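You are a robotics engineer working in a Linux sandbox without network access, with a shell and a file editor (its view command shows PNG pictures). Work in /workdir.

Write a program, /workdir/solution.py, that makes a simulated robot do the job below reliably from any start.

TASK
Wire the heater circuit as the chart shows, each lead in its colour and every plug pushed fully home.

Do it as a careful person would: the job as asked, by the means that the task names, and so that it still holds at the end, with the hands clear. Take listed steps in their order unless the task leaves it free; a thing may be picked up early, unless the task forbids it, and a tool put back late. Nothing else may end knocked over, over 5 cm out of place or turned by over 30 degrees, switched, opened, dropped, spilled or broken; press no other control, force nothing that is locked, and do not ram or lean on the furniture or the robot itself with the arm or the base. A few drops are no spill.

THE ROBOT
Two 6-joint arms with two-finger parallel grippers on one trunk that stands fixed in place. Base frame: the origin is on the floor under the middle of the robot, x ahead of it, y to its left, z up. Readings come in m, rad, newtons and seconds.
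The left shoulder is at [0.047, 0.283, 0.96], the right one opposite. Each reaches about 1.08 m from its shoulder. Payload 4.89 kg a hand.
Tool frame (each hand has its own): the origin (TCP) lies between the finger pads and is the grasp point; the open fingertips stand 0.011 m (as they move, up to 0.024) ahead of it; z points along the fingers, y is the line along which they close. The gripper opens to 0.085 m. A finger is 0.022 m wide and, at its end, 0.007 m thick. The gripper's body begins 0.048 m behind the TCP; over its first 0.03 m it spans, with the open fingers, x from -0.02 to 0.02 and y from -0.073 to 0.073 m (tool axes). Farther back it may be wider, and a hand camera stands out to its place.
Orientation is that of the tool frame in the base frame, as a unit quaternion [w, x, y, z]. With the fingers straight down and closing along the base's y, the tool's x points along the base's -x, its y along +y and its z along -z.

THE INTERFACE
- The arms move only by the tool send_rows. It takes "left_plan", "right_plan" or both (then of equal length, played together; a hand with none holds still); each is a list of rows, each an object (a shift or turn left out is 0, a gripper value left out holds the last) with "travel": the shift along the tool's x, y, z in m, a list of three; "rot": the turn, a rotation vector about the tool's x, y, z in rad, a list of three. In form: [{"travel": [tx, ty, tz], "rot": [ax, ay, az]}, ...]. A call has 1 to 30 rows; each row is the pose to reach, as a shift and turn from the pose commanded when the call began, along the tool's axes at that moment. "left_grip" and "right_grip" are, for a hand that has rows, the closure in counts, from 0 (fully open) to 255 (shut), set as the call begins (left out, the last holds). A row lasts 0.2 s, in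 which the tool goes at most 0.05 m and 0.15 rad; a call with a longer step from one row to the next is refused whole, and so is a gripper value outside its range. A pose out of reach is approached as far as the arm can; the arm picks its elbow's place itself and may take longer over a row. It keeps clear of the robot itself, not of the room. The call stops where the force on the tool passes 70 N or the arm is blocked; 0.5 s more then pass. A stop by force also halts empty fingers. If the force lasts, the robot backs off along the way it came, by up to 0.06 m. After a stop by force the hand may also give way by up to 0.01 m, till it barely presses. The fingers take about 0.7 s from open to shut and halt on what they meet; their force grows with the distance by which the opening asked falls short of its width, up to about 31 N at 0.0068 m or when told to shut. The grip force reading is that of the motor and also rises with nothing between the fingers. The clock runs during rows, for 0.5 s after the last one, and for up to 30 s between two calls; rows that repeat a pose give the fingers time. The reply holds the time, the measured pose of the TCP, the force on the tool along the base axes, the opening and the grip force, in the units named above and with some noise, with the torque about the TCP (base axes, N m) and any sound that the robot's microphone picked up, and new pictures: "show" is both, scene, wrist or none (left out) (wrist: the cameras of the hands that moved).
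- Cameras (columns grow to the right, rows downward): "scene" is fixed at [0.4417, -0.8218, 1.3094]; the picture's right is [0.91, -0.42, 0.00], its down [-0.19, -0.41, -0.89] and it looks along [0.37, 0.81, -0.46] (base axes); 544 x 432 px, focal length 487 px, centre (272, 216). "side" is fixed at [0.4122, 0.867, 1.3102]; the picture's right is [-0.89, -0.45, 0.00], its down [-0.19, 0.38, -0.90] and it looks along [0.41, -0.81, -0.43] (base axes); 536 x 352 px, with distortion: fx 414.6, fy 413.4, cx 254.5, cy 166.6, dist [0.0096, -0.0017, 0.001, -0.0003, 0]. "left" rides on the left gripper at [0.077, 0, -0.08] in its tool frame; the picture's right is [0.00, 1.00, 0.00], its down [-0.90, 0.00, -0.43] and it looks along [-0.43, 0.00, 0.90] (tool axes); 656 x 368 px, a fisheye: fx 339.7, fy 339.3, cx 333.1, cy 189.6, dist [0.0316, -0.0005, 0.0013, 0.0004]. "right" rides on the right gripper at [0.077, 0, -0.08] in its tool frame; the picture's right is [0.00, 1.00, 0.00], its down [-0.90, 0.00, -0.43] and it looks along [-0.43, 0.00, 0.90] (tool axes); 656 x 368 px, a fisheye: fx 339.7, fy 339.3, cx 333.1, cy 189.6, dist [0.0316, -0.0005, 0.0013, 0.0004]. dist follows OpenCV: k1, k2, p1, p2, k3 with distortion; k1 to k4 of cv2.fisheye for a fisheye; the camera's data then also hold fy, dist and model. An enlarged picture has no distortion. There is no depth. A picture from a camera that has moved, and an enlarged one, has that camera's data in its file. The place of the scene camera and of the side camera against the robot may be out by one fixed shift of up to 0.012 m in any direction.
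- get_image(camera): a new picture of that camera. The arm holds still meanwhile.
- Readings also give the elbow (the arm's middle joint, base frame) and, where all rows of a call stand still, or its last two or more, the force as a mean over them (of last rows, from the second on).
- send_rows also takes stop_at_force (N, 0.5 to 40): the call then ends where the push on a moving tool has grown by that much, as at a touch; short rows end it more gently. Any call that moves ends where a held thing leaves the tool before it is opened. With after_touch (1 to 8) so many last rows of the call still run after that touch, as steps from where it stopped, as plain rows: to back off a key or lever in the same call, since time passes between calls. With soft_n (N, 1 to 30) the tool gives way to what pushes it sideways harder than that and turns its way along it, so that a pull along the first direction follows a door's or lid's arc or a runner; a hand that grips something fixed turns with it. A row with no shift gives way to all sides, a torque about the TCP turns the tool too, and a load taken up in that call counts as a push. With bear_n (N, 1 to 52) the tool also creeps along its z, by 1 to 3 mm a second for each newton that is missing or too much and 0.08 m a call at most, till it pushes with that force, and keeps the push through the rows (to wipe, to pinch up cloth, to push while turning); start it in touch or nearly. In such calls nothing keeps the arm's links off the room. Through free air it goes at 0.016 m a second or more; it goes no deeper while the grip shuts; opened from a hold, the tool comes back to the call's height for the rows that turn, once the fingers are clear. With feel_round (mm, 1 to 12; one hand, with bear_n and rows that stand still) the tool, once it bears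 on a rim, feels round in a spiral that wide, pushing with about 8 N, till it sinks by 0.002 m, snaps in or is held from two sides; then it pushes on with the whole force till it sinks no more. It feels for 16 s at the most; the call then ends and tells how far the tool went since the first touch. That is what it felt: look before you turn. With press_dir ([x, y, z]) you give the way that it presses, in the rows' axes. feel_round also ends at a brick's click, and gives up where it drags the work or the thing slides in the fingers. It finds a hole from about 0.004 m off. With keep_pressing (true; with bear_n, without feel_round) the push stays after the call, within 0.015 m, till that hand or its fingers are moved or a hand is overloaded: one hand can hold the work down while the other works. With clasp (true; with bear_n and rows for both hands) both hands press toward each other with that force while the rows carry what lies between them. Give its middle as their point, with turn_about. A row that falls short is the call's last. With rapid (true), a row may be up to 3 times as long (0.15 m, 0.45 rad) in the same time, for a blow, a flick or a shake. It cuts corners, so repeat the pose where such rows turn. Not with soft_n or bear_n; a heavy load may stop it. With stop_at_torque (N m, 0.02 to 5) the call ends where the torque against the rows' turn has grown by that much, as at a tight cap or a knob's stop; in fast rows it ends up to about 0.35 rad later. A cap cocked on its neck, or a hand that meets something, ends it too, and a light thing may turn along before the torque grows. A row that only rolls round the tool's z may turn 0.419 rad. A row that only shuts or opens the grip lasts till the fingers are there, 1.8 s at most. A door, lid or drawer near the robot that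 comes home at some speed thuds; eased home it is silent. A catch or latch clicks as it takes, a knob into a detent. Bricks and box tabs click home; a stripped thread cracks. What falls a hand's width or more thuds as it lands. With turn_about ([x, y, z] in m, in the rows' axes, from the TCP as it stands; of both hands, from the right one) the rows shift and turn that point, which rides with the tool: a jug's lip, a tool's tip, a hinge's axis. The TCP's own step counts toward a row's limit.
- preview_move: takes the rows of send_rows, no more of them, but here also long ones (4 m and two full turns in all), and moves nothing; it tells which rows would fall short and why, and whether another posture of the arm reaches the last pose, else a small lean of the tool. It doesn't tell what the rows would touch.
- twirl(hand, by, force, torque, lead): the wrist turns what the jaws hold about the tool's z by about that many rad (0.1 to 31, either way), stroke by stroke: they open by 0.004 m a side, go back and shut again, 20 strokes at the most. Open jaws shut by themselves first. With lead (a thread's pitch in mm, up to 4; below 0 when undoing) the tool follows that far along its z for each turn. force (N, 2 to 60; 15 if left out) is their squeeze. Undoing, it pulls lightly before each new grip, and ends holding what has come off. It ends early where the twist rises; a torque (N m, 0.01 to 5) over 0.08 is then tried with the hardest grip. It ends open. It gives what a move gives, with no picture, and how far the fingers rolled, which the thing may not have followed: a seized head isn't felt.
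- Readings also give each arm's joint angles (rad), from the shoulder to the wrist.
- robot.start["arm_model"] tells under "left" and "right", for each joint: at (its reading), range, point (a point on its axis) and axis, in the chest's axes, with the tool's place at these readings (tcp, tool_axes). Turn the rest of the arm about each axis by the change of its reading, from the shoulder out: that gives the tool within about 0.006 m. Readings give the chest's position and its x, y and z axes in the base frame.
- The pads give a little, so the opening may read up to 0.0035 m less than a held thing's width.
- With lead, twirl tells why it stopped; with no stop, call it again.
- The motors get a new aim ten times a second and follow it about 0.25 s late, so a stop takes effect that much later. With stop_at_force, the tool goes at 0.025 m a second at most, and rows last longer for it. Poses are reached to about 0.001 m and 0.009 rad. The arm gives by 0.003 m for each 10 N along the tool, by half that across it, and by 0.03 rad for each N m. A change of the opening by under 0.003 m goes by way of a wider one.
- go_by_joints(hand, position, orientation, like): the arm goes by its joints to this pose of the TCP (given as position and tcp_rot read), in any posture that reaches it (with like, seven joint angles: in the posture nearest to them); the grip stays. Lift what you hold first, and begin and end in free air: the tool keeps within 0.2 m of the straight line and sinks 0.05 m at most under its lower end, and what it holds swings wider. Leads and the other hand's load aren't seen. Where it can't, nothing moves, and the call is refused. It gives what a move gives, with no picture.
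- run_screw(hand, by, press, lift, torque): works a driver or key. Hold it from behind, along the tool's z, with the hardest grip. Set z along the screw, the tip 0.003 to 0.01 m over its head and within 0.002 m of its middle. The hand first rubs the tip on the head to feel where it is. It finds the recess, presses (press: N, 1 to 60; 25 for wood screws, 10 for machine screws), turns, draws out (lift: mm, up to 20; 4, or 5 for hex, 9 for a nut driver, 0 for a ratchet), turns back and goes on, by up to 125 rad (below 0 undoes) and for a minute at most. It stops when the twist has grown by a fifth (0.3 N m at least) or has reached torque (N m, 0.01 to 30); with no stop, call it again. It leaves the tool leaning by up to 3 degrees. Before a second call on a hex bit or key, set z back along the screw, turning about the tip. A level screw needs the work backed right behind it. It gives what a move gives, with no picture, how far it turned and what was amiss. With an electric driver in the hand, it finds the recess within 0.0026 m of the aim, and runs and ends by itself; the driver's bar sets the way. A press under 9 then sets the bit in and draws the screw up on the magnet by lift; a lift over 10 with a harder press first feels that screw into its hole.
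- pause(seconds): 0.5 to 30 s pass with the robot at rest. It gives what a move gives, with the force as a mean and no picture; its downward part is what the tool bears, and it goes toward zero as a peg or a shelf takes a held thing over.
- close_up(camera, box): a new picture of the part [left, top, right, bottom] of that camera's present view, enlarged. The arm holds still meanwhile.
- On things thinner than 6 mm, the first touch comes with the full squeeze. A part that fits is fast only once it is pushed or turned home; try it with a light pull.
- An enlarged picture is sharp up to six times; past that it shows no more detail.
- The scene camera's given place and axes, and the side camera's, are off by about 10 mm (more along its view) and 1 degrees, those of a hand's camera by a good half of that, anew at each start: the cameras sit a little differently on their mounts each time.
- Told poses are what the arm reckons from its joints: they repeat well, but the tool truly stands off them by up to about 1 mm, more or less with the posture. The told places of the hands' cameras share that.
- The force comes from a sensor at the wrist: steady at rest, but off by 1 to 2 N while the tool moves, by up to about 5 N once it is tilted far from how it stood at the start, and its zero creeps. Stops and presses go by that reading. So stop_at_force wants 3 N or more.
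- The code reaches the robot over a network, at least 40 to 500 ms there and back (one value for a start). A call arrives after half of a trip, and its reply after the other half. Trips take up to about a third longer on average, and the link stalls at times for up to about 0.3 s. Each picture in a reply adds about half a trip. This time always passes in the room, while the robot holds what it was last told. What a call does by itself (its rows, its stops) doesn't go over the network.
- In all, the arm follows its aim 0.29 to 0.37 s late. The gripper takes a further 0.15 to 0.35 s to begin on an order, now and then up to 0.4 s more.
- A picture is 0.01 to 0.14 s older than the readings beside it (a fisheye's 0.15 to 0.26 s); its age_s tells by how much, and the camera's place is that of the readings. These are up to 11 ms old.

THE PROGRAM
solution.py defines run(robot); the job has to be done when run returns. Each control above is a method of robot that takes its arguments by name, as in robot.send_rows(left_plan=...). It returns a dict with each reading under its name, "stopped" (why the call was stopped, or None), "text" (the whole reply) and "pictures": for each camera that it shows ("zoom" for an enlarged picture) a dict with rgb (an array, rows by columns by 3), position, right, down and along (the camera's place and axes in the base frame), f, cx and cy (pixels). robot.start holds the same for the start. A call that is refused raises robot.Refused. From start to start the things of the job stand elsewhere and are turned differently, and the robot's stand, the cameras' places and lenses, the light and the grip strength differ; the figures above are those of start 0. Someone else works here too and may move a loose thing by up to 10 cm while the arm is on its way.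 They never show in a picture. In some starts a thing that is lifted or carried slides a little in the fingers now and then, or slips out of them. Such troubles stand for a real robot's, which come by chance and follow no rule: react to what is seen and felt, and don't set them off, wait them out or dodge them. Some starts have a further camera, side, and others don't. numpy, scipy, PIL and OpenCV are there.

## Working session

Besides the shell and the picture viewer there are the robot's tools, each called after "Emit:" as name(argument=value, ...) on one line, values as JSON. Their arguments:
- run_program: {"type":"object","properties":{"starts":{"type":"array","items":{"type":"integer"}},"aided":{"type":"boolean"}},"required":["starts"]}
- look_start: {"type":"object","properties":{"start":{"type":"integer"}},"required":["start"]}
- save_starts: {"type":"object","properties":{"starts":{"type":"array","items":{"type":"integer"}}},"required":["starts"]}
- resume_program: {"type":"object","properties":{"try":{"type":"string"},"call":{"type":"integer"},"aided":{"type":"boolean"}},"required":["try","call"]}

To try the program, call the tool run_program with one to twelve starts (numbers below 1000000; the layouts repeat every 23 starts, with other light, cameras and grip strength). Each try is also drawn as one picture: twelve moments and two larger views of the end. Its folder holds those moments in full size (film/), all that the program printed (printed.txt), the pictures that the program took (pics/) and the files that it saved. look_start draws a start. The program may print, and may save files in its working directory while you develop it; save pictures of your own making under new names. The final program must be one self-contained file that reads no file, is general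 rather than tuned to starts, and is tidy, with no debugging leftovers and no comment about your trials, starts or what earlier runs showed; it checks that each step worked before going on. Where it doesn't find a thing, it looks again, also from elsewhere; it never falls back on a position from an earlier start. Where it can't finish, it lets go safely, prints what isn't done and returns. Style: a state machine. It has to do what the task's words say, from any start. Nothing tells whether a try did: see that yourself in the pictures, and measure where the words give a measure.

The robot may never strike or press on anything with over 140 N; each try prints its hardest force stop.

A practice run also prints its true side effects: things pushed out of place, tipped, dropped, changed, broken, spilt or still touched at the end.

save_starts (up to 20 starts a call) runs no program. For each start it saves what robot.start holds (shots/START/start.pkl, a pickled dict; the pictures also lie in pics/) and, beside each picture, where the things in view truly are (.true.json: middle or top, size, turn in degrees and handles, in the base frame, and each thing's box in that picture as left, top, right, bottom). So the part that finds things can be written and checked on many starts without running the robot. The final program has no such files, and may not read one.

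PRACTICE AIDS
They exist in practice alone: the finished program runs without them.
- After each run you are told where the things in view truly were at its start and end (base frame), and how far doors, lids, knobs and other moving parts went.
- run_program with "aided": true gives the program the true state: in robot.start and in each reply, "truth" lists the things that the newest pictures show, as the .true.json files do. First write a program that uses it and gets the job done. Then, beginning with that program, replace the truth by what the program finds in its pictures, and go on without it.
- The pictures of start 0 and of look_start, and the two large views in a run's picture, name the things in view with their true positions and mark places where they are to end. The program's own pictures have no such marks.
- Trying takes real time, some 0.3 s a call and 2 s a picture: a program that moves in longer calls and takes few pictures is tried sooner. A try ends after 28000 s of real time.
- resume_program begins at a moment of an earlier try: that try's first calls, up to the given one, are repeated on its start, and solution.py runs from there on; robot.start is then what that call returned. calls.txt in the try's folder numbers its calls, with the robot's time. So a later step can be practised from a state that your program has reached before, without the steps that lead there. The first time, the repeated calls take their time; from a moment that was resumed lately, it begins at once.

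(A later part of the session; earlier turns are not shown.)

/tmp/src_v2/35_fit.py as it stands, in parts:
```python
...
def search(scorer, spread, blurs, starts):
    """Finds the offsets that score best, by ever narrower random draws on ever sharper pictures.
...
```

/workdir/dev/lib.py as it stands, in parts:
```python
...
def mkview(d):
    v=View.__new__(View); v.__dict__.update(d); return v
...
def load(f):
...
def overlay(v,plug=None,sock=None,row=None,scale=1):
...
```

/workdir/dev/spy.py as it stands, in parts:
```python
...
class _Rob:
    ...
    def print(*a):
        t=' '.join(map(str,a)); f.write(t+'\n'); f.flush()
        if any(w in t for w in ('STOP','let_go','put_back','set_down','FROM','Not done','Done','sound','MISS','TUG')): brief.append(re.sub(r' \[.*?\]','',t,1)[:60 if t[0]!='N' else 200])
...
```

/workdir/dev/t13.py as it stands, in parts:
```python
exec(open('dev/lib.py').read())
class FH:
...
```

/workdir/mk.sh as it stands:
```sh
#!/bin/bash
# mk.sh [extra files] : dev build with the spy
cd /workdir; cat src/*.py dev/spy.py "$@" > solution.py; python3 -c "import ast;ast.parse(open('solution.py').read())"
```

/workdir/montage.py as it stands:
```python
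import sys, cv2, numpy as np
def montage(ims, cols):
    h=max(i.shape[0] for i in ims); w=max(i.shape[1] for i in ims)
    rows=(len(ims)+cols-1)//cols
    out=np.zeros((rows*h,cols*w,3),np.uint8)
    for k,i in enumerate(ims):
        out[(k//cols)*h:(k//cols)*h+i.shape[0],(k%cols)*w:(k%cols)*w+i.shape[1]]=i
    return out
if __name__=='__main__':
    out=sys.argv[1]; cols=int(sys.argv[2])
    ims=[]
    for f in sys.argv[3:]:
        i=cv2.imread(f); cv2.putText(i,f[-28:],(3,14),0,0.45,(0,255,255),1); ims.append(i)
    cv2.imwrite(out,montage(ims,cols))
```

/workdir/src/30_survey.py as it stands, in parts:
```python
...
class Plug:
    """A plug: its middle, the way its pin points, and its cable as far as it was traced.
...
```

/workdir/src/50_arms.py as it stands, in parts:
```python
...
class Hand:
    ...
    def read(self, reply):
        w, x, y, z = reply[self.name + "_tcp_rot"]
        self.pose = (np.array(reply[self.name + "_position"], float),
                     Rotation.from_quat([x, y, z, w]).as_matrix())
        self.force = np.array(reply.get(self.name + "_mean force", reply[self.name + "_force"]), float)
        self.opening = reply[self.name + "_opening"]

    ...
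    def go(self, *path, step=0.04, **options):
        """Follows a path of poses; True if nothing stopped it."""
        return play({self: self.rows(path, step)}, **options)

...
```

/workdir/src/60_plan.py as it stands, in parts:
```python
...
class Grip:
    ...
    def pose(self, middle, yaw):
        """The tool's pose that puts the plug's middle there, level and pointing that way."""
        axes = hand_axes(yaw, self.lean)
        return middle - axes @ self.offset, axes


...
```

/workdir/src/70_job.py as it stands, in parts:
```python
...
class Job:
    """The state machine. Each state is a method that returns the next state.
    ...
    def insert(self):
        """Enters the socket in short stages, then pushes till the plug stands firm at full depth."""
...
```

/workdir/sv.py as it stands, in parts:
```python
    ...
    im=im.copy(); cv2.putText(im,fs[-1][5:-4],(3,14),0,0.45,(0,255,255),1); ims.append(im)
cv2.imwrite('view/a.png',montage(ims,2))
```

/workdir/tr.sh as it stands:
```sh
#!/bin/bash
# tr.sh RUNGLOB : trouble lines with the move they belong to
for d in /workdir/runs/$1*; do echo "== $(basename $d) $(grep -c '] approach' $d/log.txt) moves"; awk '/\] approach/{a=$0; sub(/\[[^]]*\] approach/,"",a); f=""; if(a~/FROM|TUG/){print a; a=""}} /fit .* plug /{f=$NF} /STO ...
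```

Emit:
run_program(starts=[37,38,39,40,41,42,43,44,45,46,49,51])

```text
start 37: the program ran to its end; ended at 629 s after 345 calls; force stops 0; side effects: none; picture: runs/019_start37/film.png
truly, at the start (base frame, m): red lead middle [0.717, 0.4, 0.743]; red plug middle [0.82, 0.408, 0.746], turned -118.0 degrees; red plug middle [0.769, 0.31, 0.746], turned -118.0 degrees; red lead middle [0.643, 0.19, 0.743]; red plug middle [0.723, 0.255, 0.746], turned -83.0 degrees; red plug middle [0.737, 0.146, 0.746], turned -83.0 degrees; black lead middle [0.689, -0.005, 0.742]; black plug middle [0.798, 0.103, 0.746], turned -94.0 degrees; black plug middle [0.781, -0.127, 0.746], turned -94.0 degrees; yellow lead middle [0.809, -0.378, 0.743]; yellow plug middle [0.911, -0.361, 0.746], turned -112.0 degrees; yellow plug middle [0.87, -0.463, 0.746], turned -112.0 degrees; blue lead middle [0.72, -0.288, 0.743]; blue plug middle [0.807, -0.233, 0.746], turned -90.0 degrees; blue plug middle [0.808, -0.344, 0.746], turned -90.0 degrees
truly, at the end (base frame, m): red lead middle [0.744, 0.132, 0.77]; red plug middle [0.83, 0.17, 0.785], turned -90.0 degrees; red plug middle [0.83, 0.095, 0.785], turned -90.0 degrees; red lead middle [0.744, 0.012, 0.77]; red plug middle [0.83, 0.055, 0.785], turned -90.0 degrees; red plug middle [0.83, -0.03, 0.785], turned -90.0 degrees; black lead middle [0.738, 0.066, 0.762]; black plug middle [0.83, -0.07, 0.785], turned -90.0 degrees; black plug middle [0.83, 0.21, 0.785], turned -90.0 degrees; yellow lead middle [0.746, -0.173, 0.77]; yellow plug middle [0.83, -0.11, 0.785], turned -90.0 degrees; yellow plug middle [0.83, -0.235, 0.785], turned -90.0 degrees; blue lead middle [0.746, -0.212, 0.768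]; blue plug middle [0.83, -0.15, 0.785], turned -90.0 degrees; blue plug middle [0.83, -0.275, 0.785], turned -90.0 degrees
1 Done: all ten plugs are home. 1158

start 38: the program ran to its end; ended at 654 s after 354 calls; force stops 0; side effects: none; picture: runs/019_start38/film.png
truly, at the start (base frame, m): red lead middle [0.699, 0.321, 0.743]; red plug middle [0.801, 0.336, 0.746], turned -114.0 degrees; red plug middle [0.757, 0.235, 0.746], turned -114.0 degrees; red lead middle [0.769, 0.0, 0.743]; red plug middle [0.852, 0.062, 0.746], turned -85.0 degrees; red plug middle [0.861, -0.048, 0.746], turned -85.0 degrees; black lead middle [0.749, -0.093, 0.743]; black plug middle [0.845, 0.01, 0.746], turned -98.0 degrees; black plug middle [0.858, -0.209, 0.746], turned -93.0 degrees; yellow lead middle [0.659, -0.463, 0.743]; yellow plug middle [0.742, -0.402, 0.746], turned -86.0 degrees; yellow plug middle [0.75, -0.512, 0.746], turned -86.0 degrees; blue lead middle [0.769, -0.33, 0.743]; blue plug middle [0.856, -0.275, 0.746], turned -90.0 degrees; blue plug middle [0.857, -0.386, 0.746], turned -90.0 degrees
truly, at the end (base frame, m): red lead middle [0.829, 0.006, 0.781]; red plug middle [0.88, 0.07, 0.785], turned -90.0 degrees; red plug middle [0.88, -0.005, 0.785], turned 90.0 degrees; red lead middle [0.796, -0.085, 0.768]; red plug middle [0.88, -0.13, 0.785], turned 90.0 degrees; red plug middle [0.88, -0.045, 0.785], turned -90.0 degrees; black lead middle [0.787, -0.032, 0.771]; black plug middle [0.88, 0.11, 0.785], turned -90.0 degrees; black plug middle [0.88, -0.17, 0.785], turned -90.0 degrees; yellow lead middle [0.85, -0.252, 0.792]; yellow plug middle [0.88, -0.21, 0.785], turned 89.0 degrees; yellow plug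 middle [0.88, -0.335, 0.785], turned -90.0 degrees; blue lead middle [0.796, -0.313, 0.769]; blue plug middle [0.88, -0.25, 0.785], turned -90.0 degrees; blue plug middle [0.88, -0.375, 0.785], turned -90.0 degrees
3 #265 approach guard black (759,-7) right yaw 0 lean 2 -> TUG; #272 let_go z 4.0 open 3.2; Done: all ten plugs are home. 1178

start 39: the program ran to its end; ended at 747 s after 438 calls; force stops 0; side effects: none; picture: runs/019_start39/film.png
truly, at the start (base frame, m): red lead middle [0.834, 0.349, 0.743]; red plug middle [0.925, 0.398, 0.746], turned -94.0 degrees; red plug middle [0.918, 0.288, 0.746], turned -94.0 degrees; red lead middle [0.713, 0.04, 0.743]; red plug middle [0.789, 0.109, 0.746], turned -80.0 degrees; red plug middle [0.808, 0.001, 0.746], turned -80.0 degrees; black lead middle [0.71, -0.15, 0.743]; black plug middle [0.819, -0.042, 0.746], turned -94.0 degrees; black plug middle [0.803, -0.272, 0.746], turned -94.0 degrees; yellow lead middle [0.745, -0.302, 0.743]; yellow plug middle [0.824, -0.239, 0.746], turned -85.0 degrees; yellow plug middle [0.839, -0.348, 0.746], turned -84.0 degrees; blue lead middle [0.673, -0.263, 0.745]; blue plug middle [0.758, -0.205, 0.746], turned -88.0 degrees; blue plug middle [0.762, -0.316, 0.746], turned -89.0 degrees
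truly, at the end (base frame, m): red lead middle [0.818, 0.103, 0.769]; red plug middle [0.88, 0.045, 0.785], turned -90.0 degrees; red plug middle [0.88, 0.12, 0.785], turned 91.0 degrees; red lead middle [0.792, -0.038, 0.774]; red plug middle [0.88, 0.005, 0.785], turned -90.0 degrees; red plug middle [0.88, -0.08, 0.785], turned -90.0 degrees; black lead middle [0.802, 0.028, 0.76]; black plug middle [0.88, 0.16, 0.785], turned -90.0 degrees; black plug middle [0.88, -0.12, 0.785], turned -90.0 degrees; yellow lead middle [0.795, -0.223, 0.773]; yellow plug middle [0.88, -0.16, 0.785], turned -90.0 degrees; yellow plug middle [0.88, -0.285, 0.785], turned -90.0 degrees; blue lead middle [0.795, -0.262, 0.771]; blue plug middle [0.88, -0.2, 0.785], turned -90.0 degrees; blue plug middle [0.88, -0.325, 0.785], turned -90.0 degrees
7    #355 STOP stopped in row 18 (right hand): the force on th; #355 let_go z 3.2 open 11.6; Done: all ten plugs are home. 1401

start 40: the program ran to its end; ended at 515 s after 327 calls; force stops 0; side effects: none; picture: runs/019_start40/film.png
truly, at the start (base frame, m): red lead middle [0.647, 0.322, 0.742]; red plug middle [0.748, 0.344, 0.746], turned -110.0 degrees; red plug middle [0.71, 0.241, 0.746], turned -110.0 degrees; red lead middle [0.772, 0.185, 0.743]; red plug middle [0.856, 0.245, 0.746], turned -87.0 degrees; red plug middle [0.862, 0.135, 0.746], turned -87.0 degrees; black lead middle [0.745, -0.045, 0.742]; black plug middle [0.835, 0.079, 0.746], turned -85.0 degrees; black plug middle [0.856, -0.15, 0.746], turned -85.0 degrees; yellow lead middle [0.867, -0.458, 0.743]; yellow plug middle [0.963, -0.42, 0.746], turned -101.0 degrees; yellow plug middle [0.943, -0.529, 0.746], turned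 -101.0 degrees; blue lead middle [0.773, -0.3, 0.743]; blue plug middle [0.862, -0.248, 0.746], turned -91.0 degrees; blue plug middle [0.859, -0.358, 0.746], turned -91.0 degrees
truly, at the end (base frame, m): red lead middle [0.838, 0.057, 0.785]; red plug middle [0.88, 0.12, 0.785], turned -90.0 degrees; red plug middle [0.88, 0.045, 0.785], turned 90.0 degrees; red lead middle [0.796, -0.038, 0.763]; red plug middle [0.88, 0.005, 0.785], turned -90.0 degrees; red plug middle [0.88, -0.08, 0.785], turned -90.0 degrees; black lead middle [0.792, 0.018, 0.766]; black plug middle [0.88, 0.16, 0.785], turned -90.0 degrees; black plug middle [0.88, -0.12, 0.785], turned -90.0 degrees; yellow lead middle [0.796, -0.222, 0.77]; yellow plug middle [0.88, -0.16, 0.785], turned -90.0 degrees; yellow plug middle [0.88, -0.285, 0.785], turned -90.0 degrees; blue lead middle [0.796, -0.262, 0.768]; blue plug middle [0.88, -0.2, 0.785], turned -90.0 degrees; blue plug middle [0.88, -0.325, 0.785], turned -90.0 degrees
1 Done: all ten plugs are home. 1023

start 41: the program ran to its end; ended at 679 s after 333 calls; force stops 0; side effects: none; picture: runs/019_start41/film.png
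truly, at the start (base frame, m): red lead middle [0.653, 0.242, 0.743]; red plug middle [0.717, 0.323, 0.746], turned -71.0 degrees; red plug middle [0.753, 0.219, 0.746], turned -71.0 degrees; red lead middle [0.7, 0.132, 0.743]; red plug middle [0.795, 0.173, 0.746], turned -99.0 degrees; red plug middle [0.777, 0.064, 0.746], turned -99.0 degrees; black lead middle [0.634, -0.115, 0.743]; black plug middle [0.703, 0.024, 0.746], turned -73.0 degrees; black plug middle [0.761, -0.198, 0.746], turned -76.0 degrees; yellow lead middle [0.705, -0.428, 0.743]; yellow plug middle [0.787, -0.365, 0.746], turned -84.0 degrees; yellow plug middle [0.797, -0.474, 0.746], turned -84.0 degrees; blue lead middle [0.62, -0.12, 0.744]; blue plug middle [0.681, -0.037, 0.746], turned -68.0 degrees; blue plug middle [0.721, -0.139, 0.746], turned -68.0 degrees
truly, at the end (base frame, m): red lead middle [0.745, 0.132, 0.767]; red plug middle [0.83, 0.17, 0.785], turned -90.0 degrees; red plug middle [0.83, 0.095, 0.785], turned -90.0 degrees; red lead middle [0.747, 0.013, 0.763]; red plug middle [0.83, 0.055, 0.785], turned -90.0 degrees; red plug middle [0.83, -0.03, 0.785], turned -90.0 degrees; black lead middle [0.743, 0.065, 0.766]; black plug middle [0.83, 0.21, 0.785], turned -90.0 degrees; black plug middle [0.83, -0.07, 0.785], turned -90.0 degrees; yellow lead middle [0.746, -0.172, 0.768]; yellow plug middle [0.83, -0.11, 0.785], turned -90.0 degrees; yellow plug middle [0.83, -0.235, 0.785], turned -90.0 degrees; blue lead middle [0.793, -0.229, 0.779]; blue plug middle [0.83, -0.15, 0.785], turned 90.0 degrees; blue plug middle [0.83, -0.275, 0.785], turned 90.0 degrees
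1 Done: all ten plugs are home. 1185

start 42: the program ran to its end; ended at 661 s after 337 calls; force stops 0; side effects: none; picture: runs/019_start42/film.png
truly, at the start (base frame, m): red lead middle [0.838, 0.402, 0.743]; red plug middle [0.941, 0.413, 0.746], turned -116.0 degrees; red plug middle [0.893, 0.314, 0.746], turned -116.0 degrees; red lead middle [0.765, 0.098, 0.743]; red plug middle [0.861, 0.135, 0.746], turned -101.0 degrees; red plug middle [0.84, 0.027, 0.746], turned -101.0 degrees; black lead middle [0.673, -0.15, 0.742]; black plug middle [0.787, -0.04, 0.746], turned -89.0 degrees; black plug middle [0.763, -0.262, 0.746], turned -88.0 degrees; yellow lead middle [0.764, -0.326, 0.744]; yellow plug middle [0.858, -0.274, 0.746], turned -97.0 degrees; yellow plug middle [0.844, -0.384, 0.746], turned -97.0 degrees; blue lead middle [0.695, -0.171, 0.743]; blue plug middle [0.798, -0.138, 0.746], turned -100.0 degrees; blue plug middle [0.763, -0.234, 0.746], turned -93.0 degrees
truly, at the end (base frame, m): red lead middle [0.795, 0.082, 0.766]; red plug middle [0.88, 0.12, 0.785], turned -90.0 degrees; red plug middle [0.88, 0.045, 0.785], turned -90.0 degrees; red lead middle [0.841, -0.074, 0.777]; red plug middle [0.88, -0.08, 0.785], turned -90.0 degrees; red plug middle [0.88, 0.005, 0.785], turned -90.0 degrees; black lead middle [0.792, 0.019, 0.768]; black plug middle [0.88, 0.16, 0.785], turned -90.0 degrees; black plug middle [0.88, -0.121, 0.785], turned -89.0 degrees; yellow lead middle [0.845, -0.184, 0.796]; yellow plug middle [0.88, -0.16, 0.785], turned -91.0 degrees; yellow plug middle [0.88, -0.285, 0.785], turned -91.0 degrees; blue lead middle [0.824, -0.245, 0.812]; blue plug middle [0.88,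 -0.2, 0.785], turned -90.0 degrees; blue plug middle [0.88, -0.325, 0.785], turned -90.0 degrees
3 #271 align MISS 1; #274 align MISS 2; Done: all ten plugs are home. 1232

start 43: the program ran to its end; ended at 649 s after 363 calls; force stops 0; side effects: none; picture: runs/019_start43/film.png
truly, at the start (base frame, m): red lead middle [0.771, 0.409, 0.743]; red plug middle [0.851, 0.474, 0.746], turned -83.0 degrees; red plug middle [0.864, 0.365, 0.746], turned -83.0 degrees; red lead middle [0.672, 0.22, 0.743]; red plug middle [0.722, 0.31, 0.746], turned -61.0 degrees; red plug middle [0.775, 0.214, 0.746], turned -61.0 degrees; black lead middle [0.731, -0.035, 0.743]; black plug middle [0.825, 0.087, 0.746], turned -86.0 degrees; black plug middle [0.84, -0.143, 0.746], turned -86.0 degrees; yellow lead middle [0.771, -0.35, 0.743]; yellow plug middle [0.834, -0.268, 0.746], turned -70.0 degrees; yellow plug middle [0.872, -0.372, 0.746], turned -70.0 degrees; blue lead middle [0.766, -0.163, 0.743]; blue plug middle [0.852, -0.107, 0.746], turned -89.0 degrees; blue plug middle [0.854, -0.217, 0.746], turned -89.0 degrees
truly, at the end (base frame, m): red lead middle [0.82, 0.155, 0.764]; red plug middle [0.88, 0.145, 0.785], turned -90.0 degrees; red plug middle [0.88, 0.22, 0.785], turned -90.0 degrees; red lead middle [0.838, 0.036, 0.784]; red plug middle [0.88, 0.105, 0.785], turned -90.0 degrees; red plug middle [0.88, 0.02, 0.785], turned 90.0 degrees; black lead middle [0.798, 0.117, 0.758]; black plug middle [0.88, 0.26, 0.785], turned -90.0 degrees; black plug middle [0.88, -0.02, 0.785], turned -90.0 degrees; yellow lead middle [0.842, -0.092, 0.78]; yellow plug middle [0.88, -0.185, 0.785], turned -90.0 degrees; yellow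 plug middle [0.88, -0.06, 0.785], turned -90.0 degrees; blue lead middle [0.796, -0.163, 0.77]; blue plug middle [0.88, -0.1, 0.785], turned -90.0 degrees; blue plug middle [0.88, -0.225, 0.785], turned -90.0 degrees
2 #290 approach red (881,219) FROM 1 gap -0.1 left yaw 0 lean ; Done: all ten plugs are home. 1194

start 44: the program ran to its end; ended at 559 s after 330 calls; force stops 0; side effects: none; picture: runs/019_start44/film.png
truly, at the start (base frame, m): red lead middle [0.644, 0.333, 0.744]; red plug middle [0.741, 0.368, 0.746], turned -103.0 degrees; red plug middle [0.717, 0.261, 0.746], turned -103.0 degrees; red lead middle [0.616, 0.255, 0.743]; red plug middle [0.699, 0.317, 0.746], turned -86.0 degrees; red plug middle [0.706, 0.206, 0.746], turned -85.0 degrees; black lead middle [0.69, 0.101, 0.742]; black plug middle [0.783, 0.223, 0.746], turned -86.0 degrees; black plug middle [0.8, -0.006, 0.746], turned -86.0 degrees; yellow lead middle [0.618, -0.246, 0.743]; yellow plug middle [0.69, -0.171, 0.746], turned -75.0 degrees; yellow plug middle [0.717, -0.279, 0.746], turned -76.0 degrees; blue lead middle [0.677, -0.138, 0.743]; blue plug middle [0.739, -0.045, 0.746], turned -75.0 degrees; blue plug middle [0.768, -0.151, 0.746], turned -75.0 degrees
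truly, at the end (base frame, m): red lead middle [0.794, 0.208, 0.767]; red plug middle [0.83, 0.145, 0.785], turned -90.0 degrees; red plug middle [0.83, 0.22, 0.785], turned -90.0 degrees; red lead middle [0.747, 0.064, 0.764]; red plug middle [0.83, 0.105, 0.785], turned -90.0 degrees; red plug middle [0.83, 0.02, 0.785], turned -90.0 degrees; black lead middle [0.747, 0.118, 0.758]; black plug middle [0.83, 0.26, 0.785], turned -90.0 degrees; black plug middle [0.83, -0.02, 0.785], turned -90.0 degrees; yellow lead middle [0.744, -0.123, 0.775]; yellow plug middle [0.83, -0.06, 0.785], turned -90.0 degrees; yellow plug middle [0.83, -0.185, 0.785], turned -90.0 degrees; blue lead middle [0.752, -0.18, 0.765]; blue plug middle [0.83, -0.1, 0.785], turned -90.0 degrees; blue plug middle [0.83, -0.225, 0.785], turned -90.0 degrees
1 Done: all ten plugs are home. 1108

start 45: the program ran to its end; ended at 572 s after 333 calls; force stops 0; side effects: none; picture: runs/019_start45/film.png
truly, at the start (base frame, m): red lead middle [0.822, 0.301, 0.743]; red plug middle [0.887, 0.38, 0.746], turned -72.0 degrees; red plug middle [0.922, 0.276, 0.746], turned -72.0 degrees; red lead middle [0.773, 0.051, 0.744]; red plug middle [0.864, 0.099, 0.746], turned -95.0 degrees; red plug middle [0.856, -0.011, 0.746], turned -95.0 degrees; black lead middle [0.703, -0.026, 0.742]; black plug middle [0.833, 0.055, 0.746], turned -107.0 degrees; black plug middle [0.767, -0.166, 0.746], turned -107.0 degrees; yellow lead middle [0.711, -0.36, 0.744]; yellow plug middle [0.774, -0.278, 0.746], turned -71.0 degrees; yellow plug middle [0.812, -0.384, 0.746], turned -71.0 degrees; blue lead middle [0.738, -0.262, 0.743]; blue plug middle [0.83, -0.215, 0.746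], turned -95.0 degrees; blue plug middle [0.82, -0.325, 0.746], turned -95.0 degrees
truly, at the end (base frame, m): red lead middle [0.844, 0.108, 0.766]; red plug middle [0.88, 0.045, 0.785], turned -90.0 degrees; red plug middle [0.88, 0.12, 0.785], turned -90.0 degrees; red lead middle [0.795, -0.038, 0.766]; red plug middle [0.88, 0.005, 0.785], turned -90.0 degrees; red plug middle [0.88, -0.08, 0.785], turned -90.0 degrees; black lead middle [0.791, 0.021, 0.77]; black plug middle [0.88, 0.16, 0.785], turned -90.0 degrees; black plug middle [0.88, -0.12, 0.785], turned -90.0 degrees; yellow lead middle [0.797, -0.224, 0.768]; yellow plug middle [0.88, -0.16, 0.785], turned -90.0 degrees; yellow plug middle [0.88, -0.285, 0.785], turned -90.0 degrees; blue lead middle [0.798, -0.264, 0.765]; blue plug middle [0.88, -0.2, 0.785], turned -90.0 degrees; blue plug middle [0.88, -0.325, 0.785], turned -90.0 degrees
1 Done: all ten plugs are home. 1066

start 46: the program ran to its end; ended at 603 s after 329 calls; force stops 0; side effects: none; picture: runs/019_start46/film.png
truly, at the start (base frame, m): red lead middle [0.855, 0.449, 0.743]; red plug middle [0.955, 0.476, 0.746], turned -107.0 degrees; red plug middle [0.922, 0.371, 0.746], turned -107.0 degrees; red lead middle [0.767, 0.278, 0.743]; red plug middle [0.858, 0.326, 0.746], turned -95.0 degrees; red plug middle [0.85, 0.216, 0.746], turned -95.0 degrees; black lead middle [0.734, -0.108, 0.743]; black plug middle [0.796, 0.024, 0.746], turned -73.0 degrees; black plug middle [0.863, -0.196, 0.746], turned -73.0 degrees; yellow lead middle [0.773, -0.37, 0.743]; yellow plug middle [0.861, -0.316, 0.746], turned -91.0 degrees; yellow plug middle [0.86, -0.426, 0.746], turned -90.0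 degrees; blue lead middle [0.689, -0.071, 0.743]; blue plug middle [0.792, -0.077, 0.746], turned -125.0 degrees; blue plug middle [0.729, -0.167, 0.746], turned -125.0 degrees
truly, at the end (base frame, m): red lead middle [0.795, 0.133, 0.765]; red plug middle [0.88, 0.17, 0.785], turned -90.0 degrees; red plug middle [0.88, 0.095, 0.785], turned -90.0 degrees; red lead middle [0.819, 0.038, 0.764]; red plug middle [0.88, -0.03, 0.785], turned -90.0 degrees; red plug middle [0.88, 0.055, 0.785], turned -90.0 degrees; black lead middle [0.795, 0.071, 0.771]; black plug middle [0.88, 0.209, 0.785], turned -90.0 degrees; black plug middle [0.88, -0.07, 0.785], turned -90.0 degrees; yellow lead middle [0.796, -0.173, 0.769]; yellow plug middle [0.88, -0.11, 0.785], turned -90.0 degrees; yellow plug middle [0.88, -0.235, 0.785], turned -90.0 degrees; blue lead middle [0.848, -0.23, 0.781]; blue plug middle [0.88, -0.275, 0.785], turned -90.0 degrees; blue plug middle [0.88, -0.15, 0.785], turned -90.0 degrees
1 Done: all ten plugs are home. 1133

start 49: the program ran to its end; ended at 567 s after 333 calls; force stops 0; side effects: none; picture: runs/019_start49/film.png
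truly, at the start (base frame, m): red lead middle [0.647, 0.215, 0.742]; red plug middle [0.715, 0.292, 0.746], turned -74.0 degrees; red plug middle [0.746, 0.186, 0.746], turned -74.0 degrees; red lead middle [0.745, 0.198, 0.743]; red plug middle [0.825, 0.263, 0.746], turned -83.0 degrees; red plug middle [0.838, 0.153, 0.746], turned -83.0 degrees; black lead middle [0.645, -0.129, 0.738]; black plug middle [0.727, 0.0, 0.746], turned -82.0 degrees; black plug middle [0.761, -0.227, 0.746], turned -81.0 degrees; yellow lead middle [0.836, -0.442, 0.743]; yellow plug middle [0.895, -0.358, 0.746], turned -67.0 degrees; yellow plug middle [0.938, -0.459, 0.746], turned -67.0 degrees; blue lead middle [0.759, -0.165, 0.746]; blue plug middle [0.852, -0.133, 0.746], turned -99.0 degrees; blue plug middle [0.835, -0.241, 0.746], turned -99.0 degrees
truly, at the end (base frame, m): red lead middle [0.823, 0.109, 0.779]; red plug middle [0.88, 0.17, 0.785], turned -90.0 degrees; red plug middle [0.88, 0.095, 0.785], turned 128.0 degrees; red lead middle [0.797, 0.01, 0.763]; red plug middle [0.88, 0.055, 0.785], turned -90.0 degrees; red plug middle [0.88, -0.03, 0.785], turned -90.0 degrees; black lead middle [0.789, 0.063, 0.762]; black plug middle [0.88, -0.07, 0.785], turned -90.0 degrees; black plug middle [0.88, 0.21, 0.785], turned -90.0 degrees; yellow lead middle [0.82, -0.152, 0.775]; yellow plug middle [0.88, -0.235, 0.785], turned -90.0 degrees; yellow plug middle [0.88, -0.11, 0.785], turned -90.0 degrees; blue lead middle [0.797, -0.206, 0.77]; blue plug middle [0.88, -0.15, 0.785], turned -90.0 degrees; blue plug middle [0.88, -0.275, 0.785], turned -90.0 degrees
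1 Done: all ten plugs are home. 1109

start 51: the program ran to its end; ended at 611 s after 333 calls; force stops 0; side effects: none; picture: runs/019_start51/film.png
truly, at the start (base frame, m): red lead middle [0.556, 0.343, 0.734]; red plug middle [0.639, 0.402, 0.746], turned -87.0 degrees; red plug middle [0.644, 0.292, 0.746], turned -87.0 degrees; red lead middle [0.716, 0.082, 0.743]; red plug middle [0.796, 0.147, 0.746], turned -83.0 degrees; red plug middle [0.809, 0.038, 0.746], turned -83.0 degrees; black lead middle [0.677, -0.082, 0.743]; black plug middle [0.808, -0.005, 0.746], turned -109.0 degrees; black plug middle [0.737, -0.227, 0.746], turned -111.0 degrees; yellow lead middle [0.728, -0.451, 0.743]; yellow plug middle [0.769, -0.356, 0.746], turned -55.0 degrees; yellow plug middle [0.832, -0.446, 0.746], turned -55.0 degrees; blue lead middle [0.712, -0.236, 0.743]; blue plug middle [0.775, -0.154, 0.746], turned -70.0 degrees; blue plug middle [0.814, -0.257, 0.746], turned -69.0 degrees
truly, at the end (base frame, m): red lead middle [0.798, 0.106, 0.784]; red plug middle [0.83, 0.17, 0.785], turned -90.0 degrees; red plug middle [0.83, 0.095, 0.785], turned 90.0 degrees; red lead middle [0.767, -0.01, 0.766]; red plug middle [0.83, -0.03, 0.785], turned -90.0 degrees; red plug middle [0.83, 0.055, 0.785], turned -90.0 degrees; black lead middle [0.747, 0.068, 0.758]; black plug middle [0.83, 0.21, 0.785], turned -90.0 degrees; black plug middle [0.83, -0.07, 0.785], turned -90.0 degrees; yellow lead middle [0.771, -0.152, 0.775]; yellow plug middle [0.83, -0.235, 0.785], turned -90.0 degrees; yellow plug middle [0.83, -0.11, 0.785], turned -90.0 degrees; blue lead middle [0.747, -0.213, 0.767]; blue plug middle [0.83, -0.15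, 0.785], turned -90.0 degrees; blue plug middle [0.83, -0.275, 0.785], turned -90.0 degrees
1 Done: all ten plugs are home. 1132
```

```bash
cd /workdir
./tr.sh 019 20; grep -h -B1 -A12 "MISS 1" runs/019_start42/log.txt | cut -c1-160; cat > dev/land.py <<'EOF'
# planned landing against the place where the mate was found next
import re,sys,glob
for d in sorted(glob.glob('runs/%s*'%sys.argv[1])):
    out=[]; m=None
    for l in open(d+'/log.txt'):
        a=re.search(r'approach (?:guard )?(\w+) .*-> (\d) land \[(-?\d+), (-?\d+)\]',l)
        if a: m=a
        elif m and l.startswith('   wired'):
            b=re.search(r'\((-?\d+),(-?\d+),(-?\d+)\|[\d.]+>%s\)'%m.group(2),l)
            out.append('%s%s '%(m.group(1)[:3],m.group(2))+('?' if not b else '(%+d,%+d|%s)'%(int(b.group(1))-int(m.group(3)),int(b.group(2))-int(m.group(4)),b.group(3)))); m=None
    print(d[5:],' '.join(out))
EOF
python3 dev/land.py 019
```

```text
== 019_start37 10 moves
== 019_start38 11 moves
#265  guard black (759,-7) right yaw 0 lean 2 -> TUG [-95.3, 55.0, 3.0] land None
 | fit  | #272 let_go z 4.0 open 3.2 
== 019_start39 14 moves
#130  red (881,43) FROM 2 gap -0.2 left yaw 0 lean 14 -> 2 land [754, 224]
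#157  red (881,43) FROM 2 gap -0.1 left yaw 0 lean 14 -> 2 land [754, 224]
#239  black (878,-120) FROM 5 gap -0.1 left yaw 0 lean 24 -> 5 land [700, 0]
#343  guard yellow (838,-348) right yaw 7 lean 11 -> 8 land [717, -105] | fit 1.64 | #353 set_down z 39.6 open 11.6 
 | fit 1.64 | #355 let_go z 3.2 open 11.6 the force on the tool changed by as much as w
== 019_start40 10 moves
== 019_start41 10 moves
== 019_start42 10 moves
#260  guard black (749,-264) right yaw 0 lean 14 -> 5 land None | fit 1.20 | #271 align MISS 1 
 | fit 1.20 | #274 align MISS 2 
== 019_start43 11 moves
#290  red (881,219) FROM 1 gap -0.1 left yaw 0 lean 14 -> 1 land [718, 40]
== 019_start44 10 moves
== 019_start45 10 moves
== 019_start46 10 moves
== 019_start49 10 moves
== 019_start51 10 moves
   push -14.0 tip [-13.9, -0.1, -0.1] F -0.3 [0.6, -0.1] 0.0116
#271 [1018s/537s] align MISS 1
   fit black touched  [0.1, -0.1, -1.9] yaw -0.3 pitch -7.0 score 0.47
   fit black slid  [1.3, -0.1, -2.9] yaw -0.2 pitch -6.4 score 0.48
   socket [-0.6, 0.2, 0.8] score 0.82
#272 [1023s/537s] insert 
   push 5.0 tip [0.8, 0.2, -1.5] F 13.7 [-2.2, -0.1] 0.0116
   push -14.0 tip [-13.4, 0.1, -0.0] F -0.3 [-0.0, -0.2] 0.0116
#274 [1042s/545s] align MISS 2
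   fit black touched  [0.1, -0.0, 2.3] yaw -0.3 pitch 6.4 score 0.55
   fit black slid  [5.2, 0.1, -0.5] yaw -0.6 pitch 10.9 score 0.56
   socket [0.2, 0.4, 0.1] score 0.63
#275 [1046s/545s] insert 
   push 5.0 tip [4.4, -0.4, 0.5] F 3.4 [0.5, 1.6] 0.0116
019_start37 blu7 (+31,+3|-52) red4 (+21,-6|59) bla5 (-25,+0|119) yel8 (+30,-14|59) red2 (+43,+9|52)
019_start38 red3 (-19,+83|-75) blu9 (+19,+5|59)
019_start39 red2 (-39,-11|172) red2 (-9,-17|172) red2 (-7,-59|135) bla5 (-25,+10|-120) bla5 (+22,-28|52) yel8 ?
019_start40 blu7 (+7,-6|-67) red4 (+21,-18|52) bla5 (+9,-25|15) yel8 (+28,+23|75)
019_start41 red4 (+21,-10|52) red2 (+19,+3|59) bla5 (+9,-12|52) yel6 (+33,+9|-52) blu7 (-59,+6|-172)
019_start42 red3 (-20,+47|-180) red2 (+17,+20|67) yel6 (+29,+15|-45) blu7 (+27,+9|-37)
019_start43 bla5 (+25,-2|22) blu9 (-17,+8|75) yel8 (-70,-86|-150) red1 ? red1 (-60,+13|-172)
019_start44 blu9 (+9,+2|59) bla5 (-1,-22|-7) red3 (+18,+4|-52) red2 (-69,+7|165)
019_start45 red4 (+43,-31|52) red2 (-57,+19|157) blu9 (+29,-7|52) yel8 (+26,-3|67)
019_start46 red1 (+24,-2|-52) red4 (-50,-8|142) yel6 (+45,+8|-45) blu7 (-67,+3|-172)
019_start49 red4 (+27,-26|37) bla5 (-23,-18|112) blu7 (+35,+13|-45) yel8 (-64,-9|172)
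019_start51 red3 (-48,-23|-150) bla5 (+23,-2|22) blu7 (+31,-3|-60) yel8 (-54,+2|165)
```

```bash
cd /workdir && grep -e "] approach" -e "] carry" -e look_round runs/019_start45/log.txt | cut -c1-120 | head -24; ls runs/019_start45/pics | grep -e side -e scene; cat > dev/e11.py <<'EOF'

def _carry(s):
    move,hand=s.move,s.move.hand; ims=[]
    for k,(m,y) in enumerate(move.route):
        hand.go(s.grip.pose(m,y),step=0.03,rest=0)
        if k>=4:
            for cam in ('scene','side'):
                try: cv2.imwrite('e_%s_%02d.png'%(cam,k),np.asarray(hand.robot.get_image(camera=cam)['pictures'][cam]['rgb'])[...,::-1])
                except Exception as e: pass
    return None
Job.carry=_carry
EOF
```

```text
#42 [91s/43s] look_round 
#51 [119s/49s] approach red (859,-12) left yaw -7 lean 14 -> 4 land [751, 139]
#57 [136s/65s] carry z -0.6 open 11.6
#66 [190s/92s] look_round 
#77 [219s/104s] approach red (794,108) left yaw 52 lean 14 -> 3 land None
#84 [233s/117s] carry z -0.5 open 12.0
#93 [266s/136s] look_round 
#104 [296s/148s] approach black (835,53) left yaw -15 lean 14 -> 0 land None
#110 [309s/160s] carry z -0.5 open 11.6
#118 [339s/177s] look_round 
#129 [367s/189s] approach black (768,-159) right yaw -52 lean 14 -> 5 land None
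#135 [383s/203s] carry z -0.3 open 11.6
#143 [414s/221s] look_round 
#154 [443s/232s] approach red (889,379) left yaw 15 lean 14 -> 2 land [751, 223]
#160 [456s/245s] carry z -0.5 open 11.6
#170 [512s/274s] look_round 
#181 [538s/285s] approach red (694,242) left yaw 157 lean 14 -> 1 land None
#188 [557s/299s] carry z -0.4 open 11.6
#197 [604s/321s] look_round 
#208 [634s/332s] approach blue (823,-324) right yaw -7 lean 14 -> 9 land [753, -146]
#214 [648s/344s] carry z -0.3 open 11.6
#223 [704s/371s] look_round 
#234 [729s/382s] approach guard blue (782,-153) right yaw 52 lean 14 -> 7 land None
#241 [745s/395s] carry z -0.2 open 11.6
000_scene.json
000_scene.png
000_side.json
000_side.png
```

```bash
cd /workdir && python3 mkres.py 019_start45 143 look_round dev/e11.py
```

```text
/workdir/runs/019_start45/state143.pkl {4: np.float64(-7.75767171676328e-05), 3: np.float64(-0.00013094071514185398), 0: np.float64(5.8600442667479476e-05)}
```

Emit:
resume_program(try="019_start45", call=143)

```text
start 45: the program ran to its end; ended at 273 s after 47 calls; force stops 0; side effects: ci red lead a is still touched; picture: runs/020_start45/film.png
truly, at the start (base frame, m): red lead middle [0.822, 0.301, 0.743]; red plug middle [0.887, 0.38, 0.746], turned -72.0 degrees; red plug middle [0.922, 0.276, 0.746], turned -72.0 degrees; red lead middle [0.773, 0.051, 0.744]; red plug middle [0.864, 0.099, 0.746], turned -95.0 degrees; red plug middle [0.856, -0.011, 0.746], turned -95.0 degrees; black lead middle [0.703, -0.026, 0.742]; black plug middle [0.833, 0.055, 0.746], turned -107.0 degrees; black plug middle [0.767, -0.166, 0.746], turned -107.0 degrees; yellow lead middle [0.711, -0.36, 0.744]; yellow plug middle [0.774, -0.278, 0.746], turned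 -71.0 degrees; yellow plug middle [0.812, -0.384, 0.746], turned -71.0 degrees; blue lead middle [0.738, -0.262, 0.743]; blue plug middle [0.83, -0.215, 0.746], turned -95.0 degrees; blue plug middle [0.82, -0.325, 0.746], turned -95.0 degrees
truly, at the end (base frame, m): red lead middle [0.789, 0.146, 0.767]; red plug middle [0.848, 0.044, 0.785], turned -90.0 degrees; red plug middle [0.695, 0.235, 0.746], turned 75.0 degrees; red lead middle [0.795, -0.038, 0.766]; red plug middle [0.88, 0.005, 0.785], turned -90.0 degrees; red plug middle [0.88, -0.08, 0.785], turned -90.0 degrees; black lead middle [0.791, 0.02, 0.768]; black plug middle [0.88, 0.16, 0.785], turned -90.0 degrees; black plug middle [0.88, -0.12, 0.785], turned -90.0 degrees; yellow lead middle [0.711, -0.36, 0.744]; yellow plug middle [0.774, -0.278, 0.746], turned -71.0 degrees; yellow plug middle [0.812, -0.384, 0.746], turned -71.0 degrees; blue lead middle [0.738, -0.262, 0.743]; blue plug middle [0.83, -0.215, 0.746], turned -95.0 degrees; blue plug middle [0.82, -0.325, 0.746], turned -95.0 degrees; wiring chart middle [1.176, -0.021, 0.897], turned -87.0 degrees
0  109
```

```bash
cd /workdir && cat > dev/m11.py <<'EOF'
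import sys,glob,cv2
sys.path.insert(0,'/workdir')
from montage import montage
d=glob.glob('runs/%s*'%sys.argv[1])[0]; ims=[]
box=[int(a) for a in sys.argv[3:7]] or [0,0,1000,1000]
for f in sorted(glob.glob(d+'/e_%s_*.png'%sys.argv[2])):
    im=cv2.imread(f)[box[1]:box[3],box[0]:box[2]]; im=cv2.resize(im,None,fx=330/im.shape[1],fy=330/im.shape[1],interpolation=cv2.INTER_CUBIC); cv2.putText(im,f[-6:-4],(3,14),0,0.5,(0,255,255),1); ims.append(im)
cv2.imwrite('view/a.png',montage(ims,4))
EOF
python3 dev/m11.py 020 side 130 30 370 290
```

```text
(no output)
```

View /workdir/view/a.png

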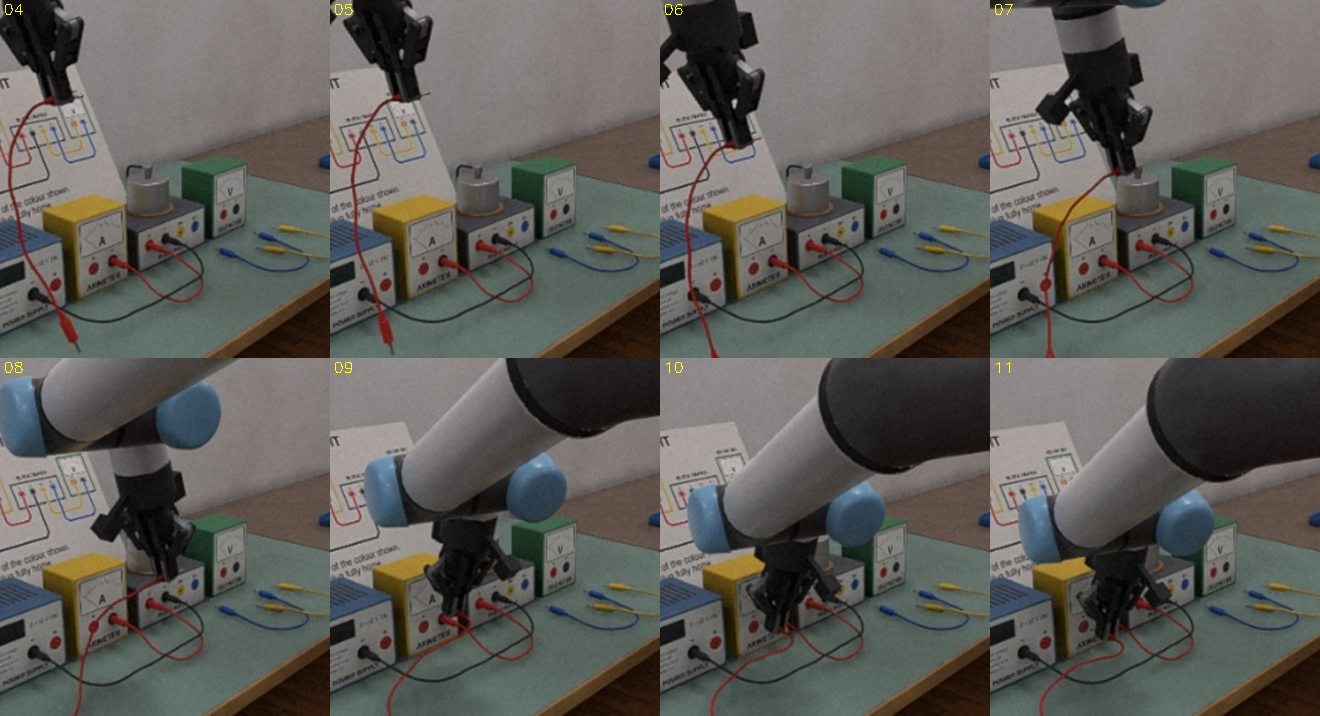

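```bash
cd /workdir && grep -A22 "#260 .*approach" runs/019_start42/log.txt | cut -c1-130 | head -12; grep -A9 "#343 .*approach" runs/019_start39/log.txt | cut -c1-130;  ls runs/019_start42/d27*; cat > dev/hv.py <<'EOF'
# hv.py file.pkl ... : fitted plug drawn on the picture
exec(open('dev/lib.py').read())
ims=[]
for f in sys.argv[1:]:
    D=pickle.load(open(f,'rb')); v=mkview(D['view']); im=overlay(v,Plug(**D['fit']))
    if im.shape[0]<400: im=np.pad(im,((144,144),(0,0),(0,0)))
    im=cv2.resize(im,(440,440),interpolation=cv2.INTER_AREA); cv2.putText(im,f[5:-4],(3,14),0,0.45,(0,255,255),1); ims.append(im)
cv2.imwrite('view/a.png',montage(ims,3))
EOF
python3 dev/hv.py $(ls runs/019_start42/d2[67]*_held.pkl runs/019_start42/d27*_touched.pkl runs/019_start39/d35*_held.pkl)
```

```text
#260 [924s/503s] approach guard black (749,-264) right yaw 0 lean 14 -> 5 land None
   fit black plug  [1.9, 1.3, -0.5] yaw 5.5 pitch 0.3 score 1.20
#263 [933s/510s] grasp 
#266 [942s/517s] carry z 0.5 open 11.6
#268 [992s/530s] align 
   fit black held  [8.5, -0.7, 0.5] yaw 0.4 pitch -4.6 score 0.48
   fit black slid  [11.5, -0.6, 1.4] yaw 0.5 pitch 3.1 score 0.53
   socket [-0.9, 0.2, 0.5] score 0.67
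#269 [997s/530s] insert 
   push 5.0 tip [2.0, -0.3, -0.4] F 9.7 [0.1, 2.4] 0.0116
   push -14.0 tip [-13.9, -0.1, -0.1] F -0.3 [0.6, -0.1] 0.0116
#271 [1018s/537s] align MISS 1
#343 [1117s/569s] approach guard yellow (838,-348) right yaw 7 lean 11 -> 8 land [717, -105]
   fit yellow plug  [0.1, 0.1, 0.1] yaw -1.6 pitch -1.0 score 1.64
#346 [1122s/575s] grasp 
#349 [1132s/581s] carry z 0.2 open 11.6
#352 [1190s/612s] align 
   fit yellow held  [-0.4, -1.0, 0.0] yaw -0.3 pitch 9.1 score 0.61
   fit yellow slid  [-0.1, -1.0, -0.2] yaw -0.3 pitch 9.4 score 0.61
   socket [-0.5, -0.2, 0.5] score 0.77
#353 [1193s/612s] set_down z 39.6 open 11.6
   #355 STOP stopped in row 18 (right hand): the force on the tool changed by as much as was asked; the commanded pose now lies on
runs/019_start42/d272_slid.pkl
runs/019_start42/d272_socket.pkl
runs/019_start42/d272_touched.pkl
runs/019_start42/d275_slid.pkl
runs/019_start42/d275_socket.pkl
runs/019_start42/d275_touched.pkl
```

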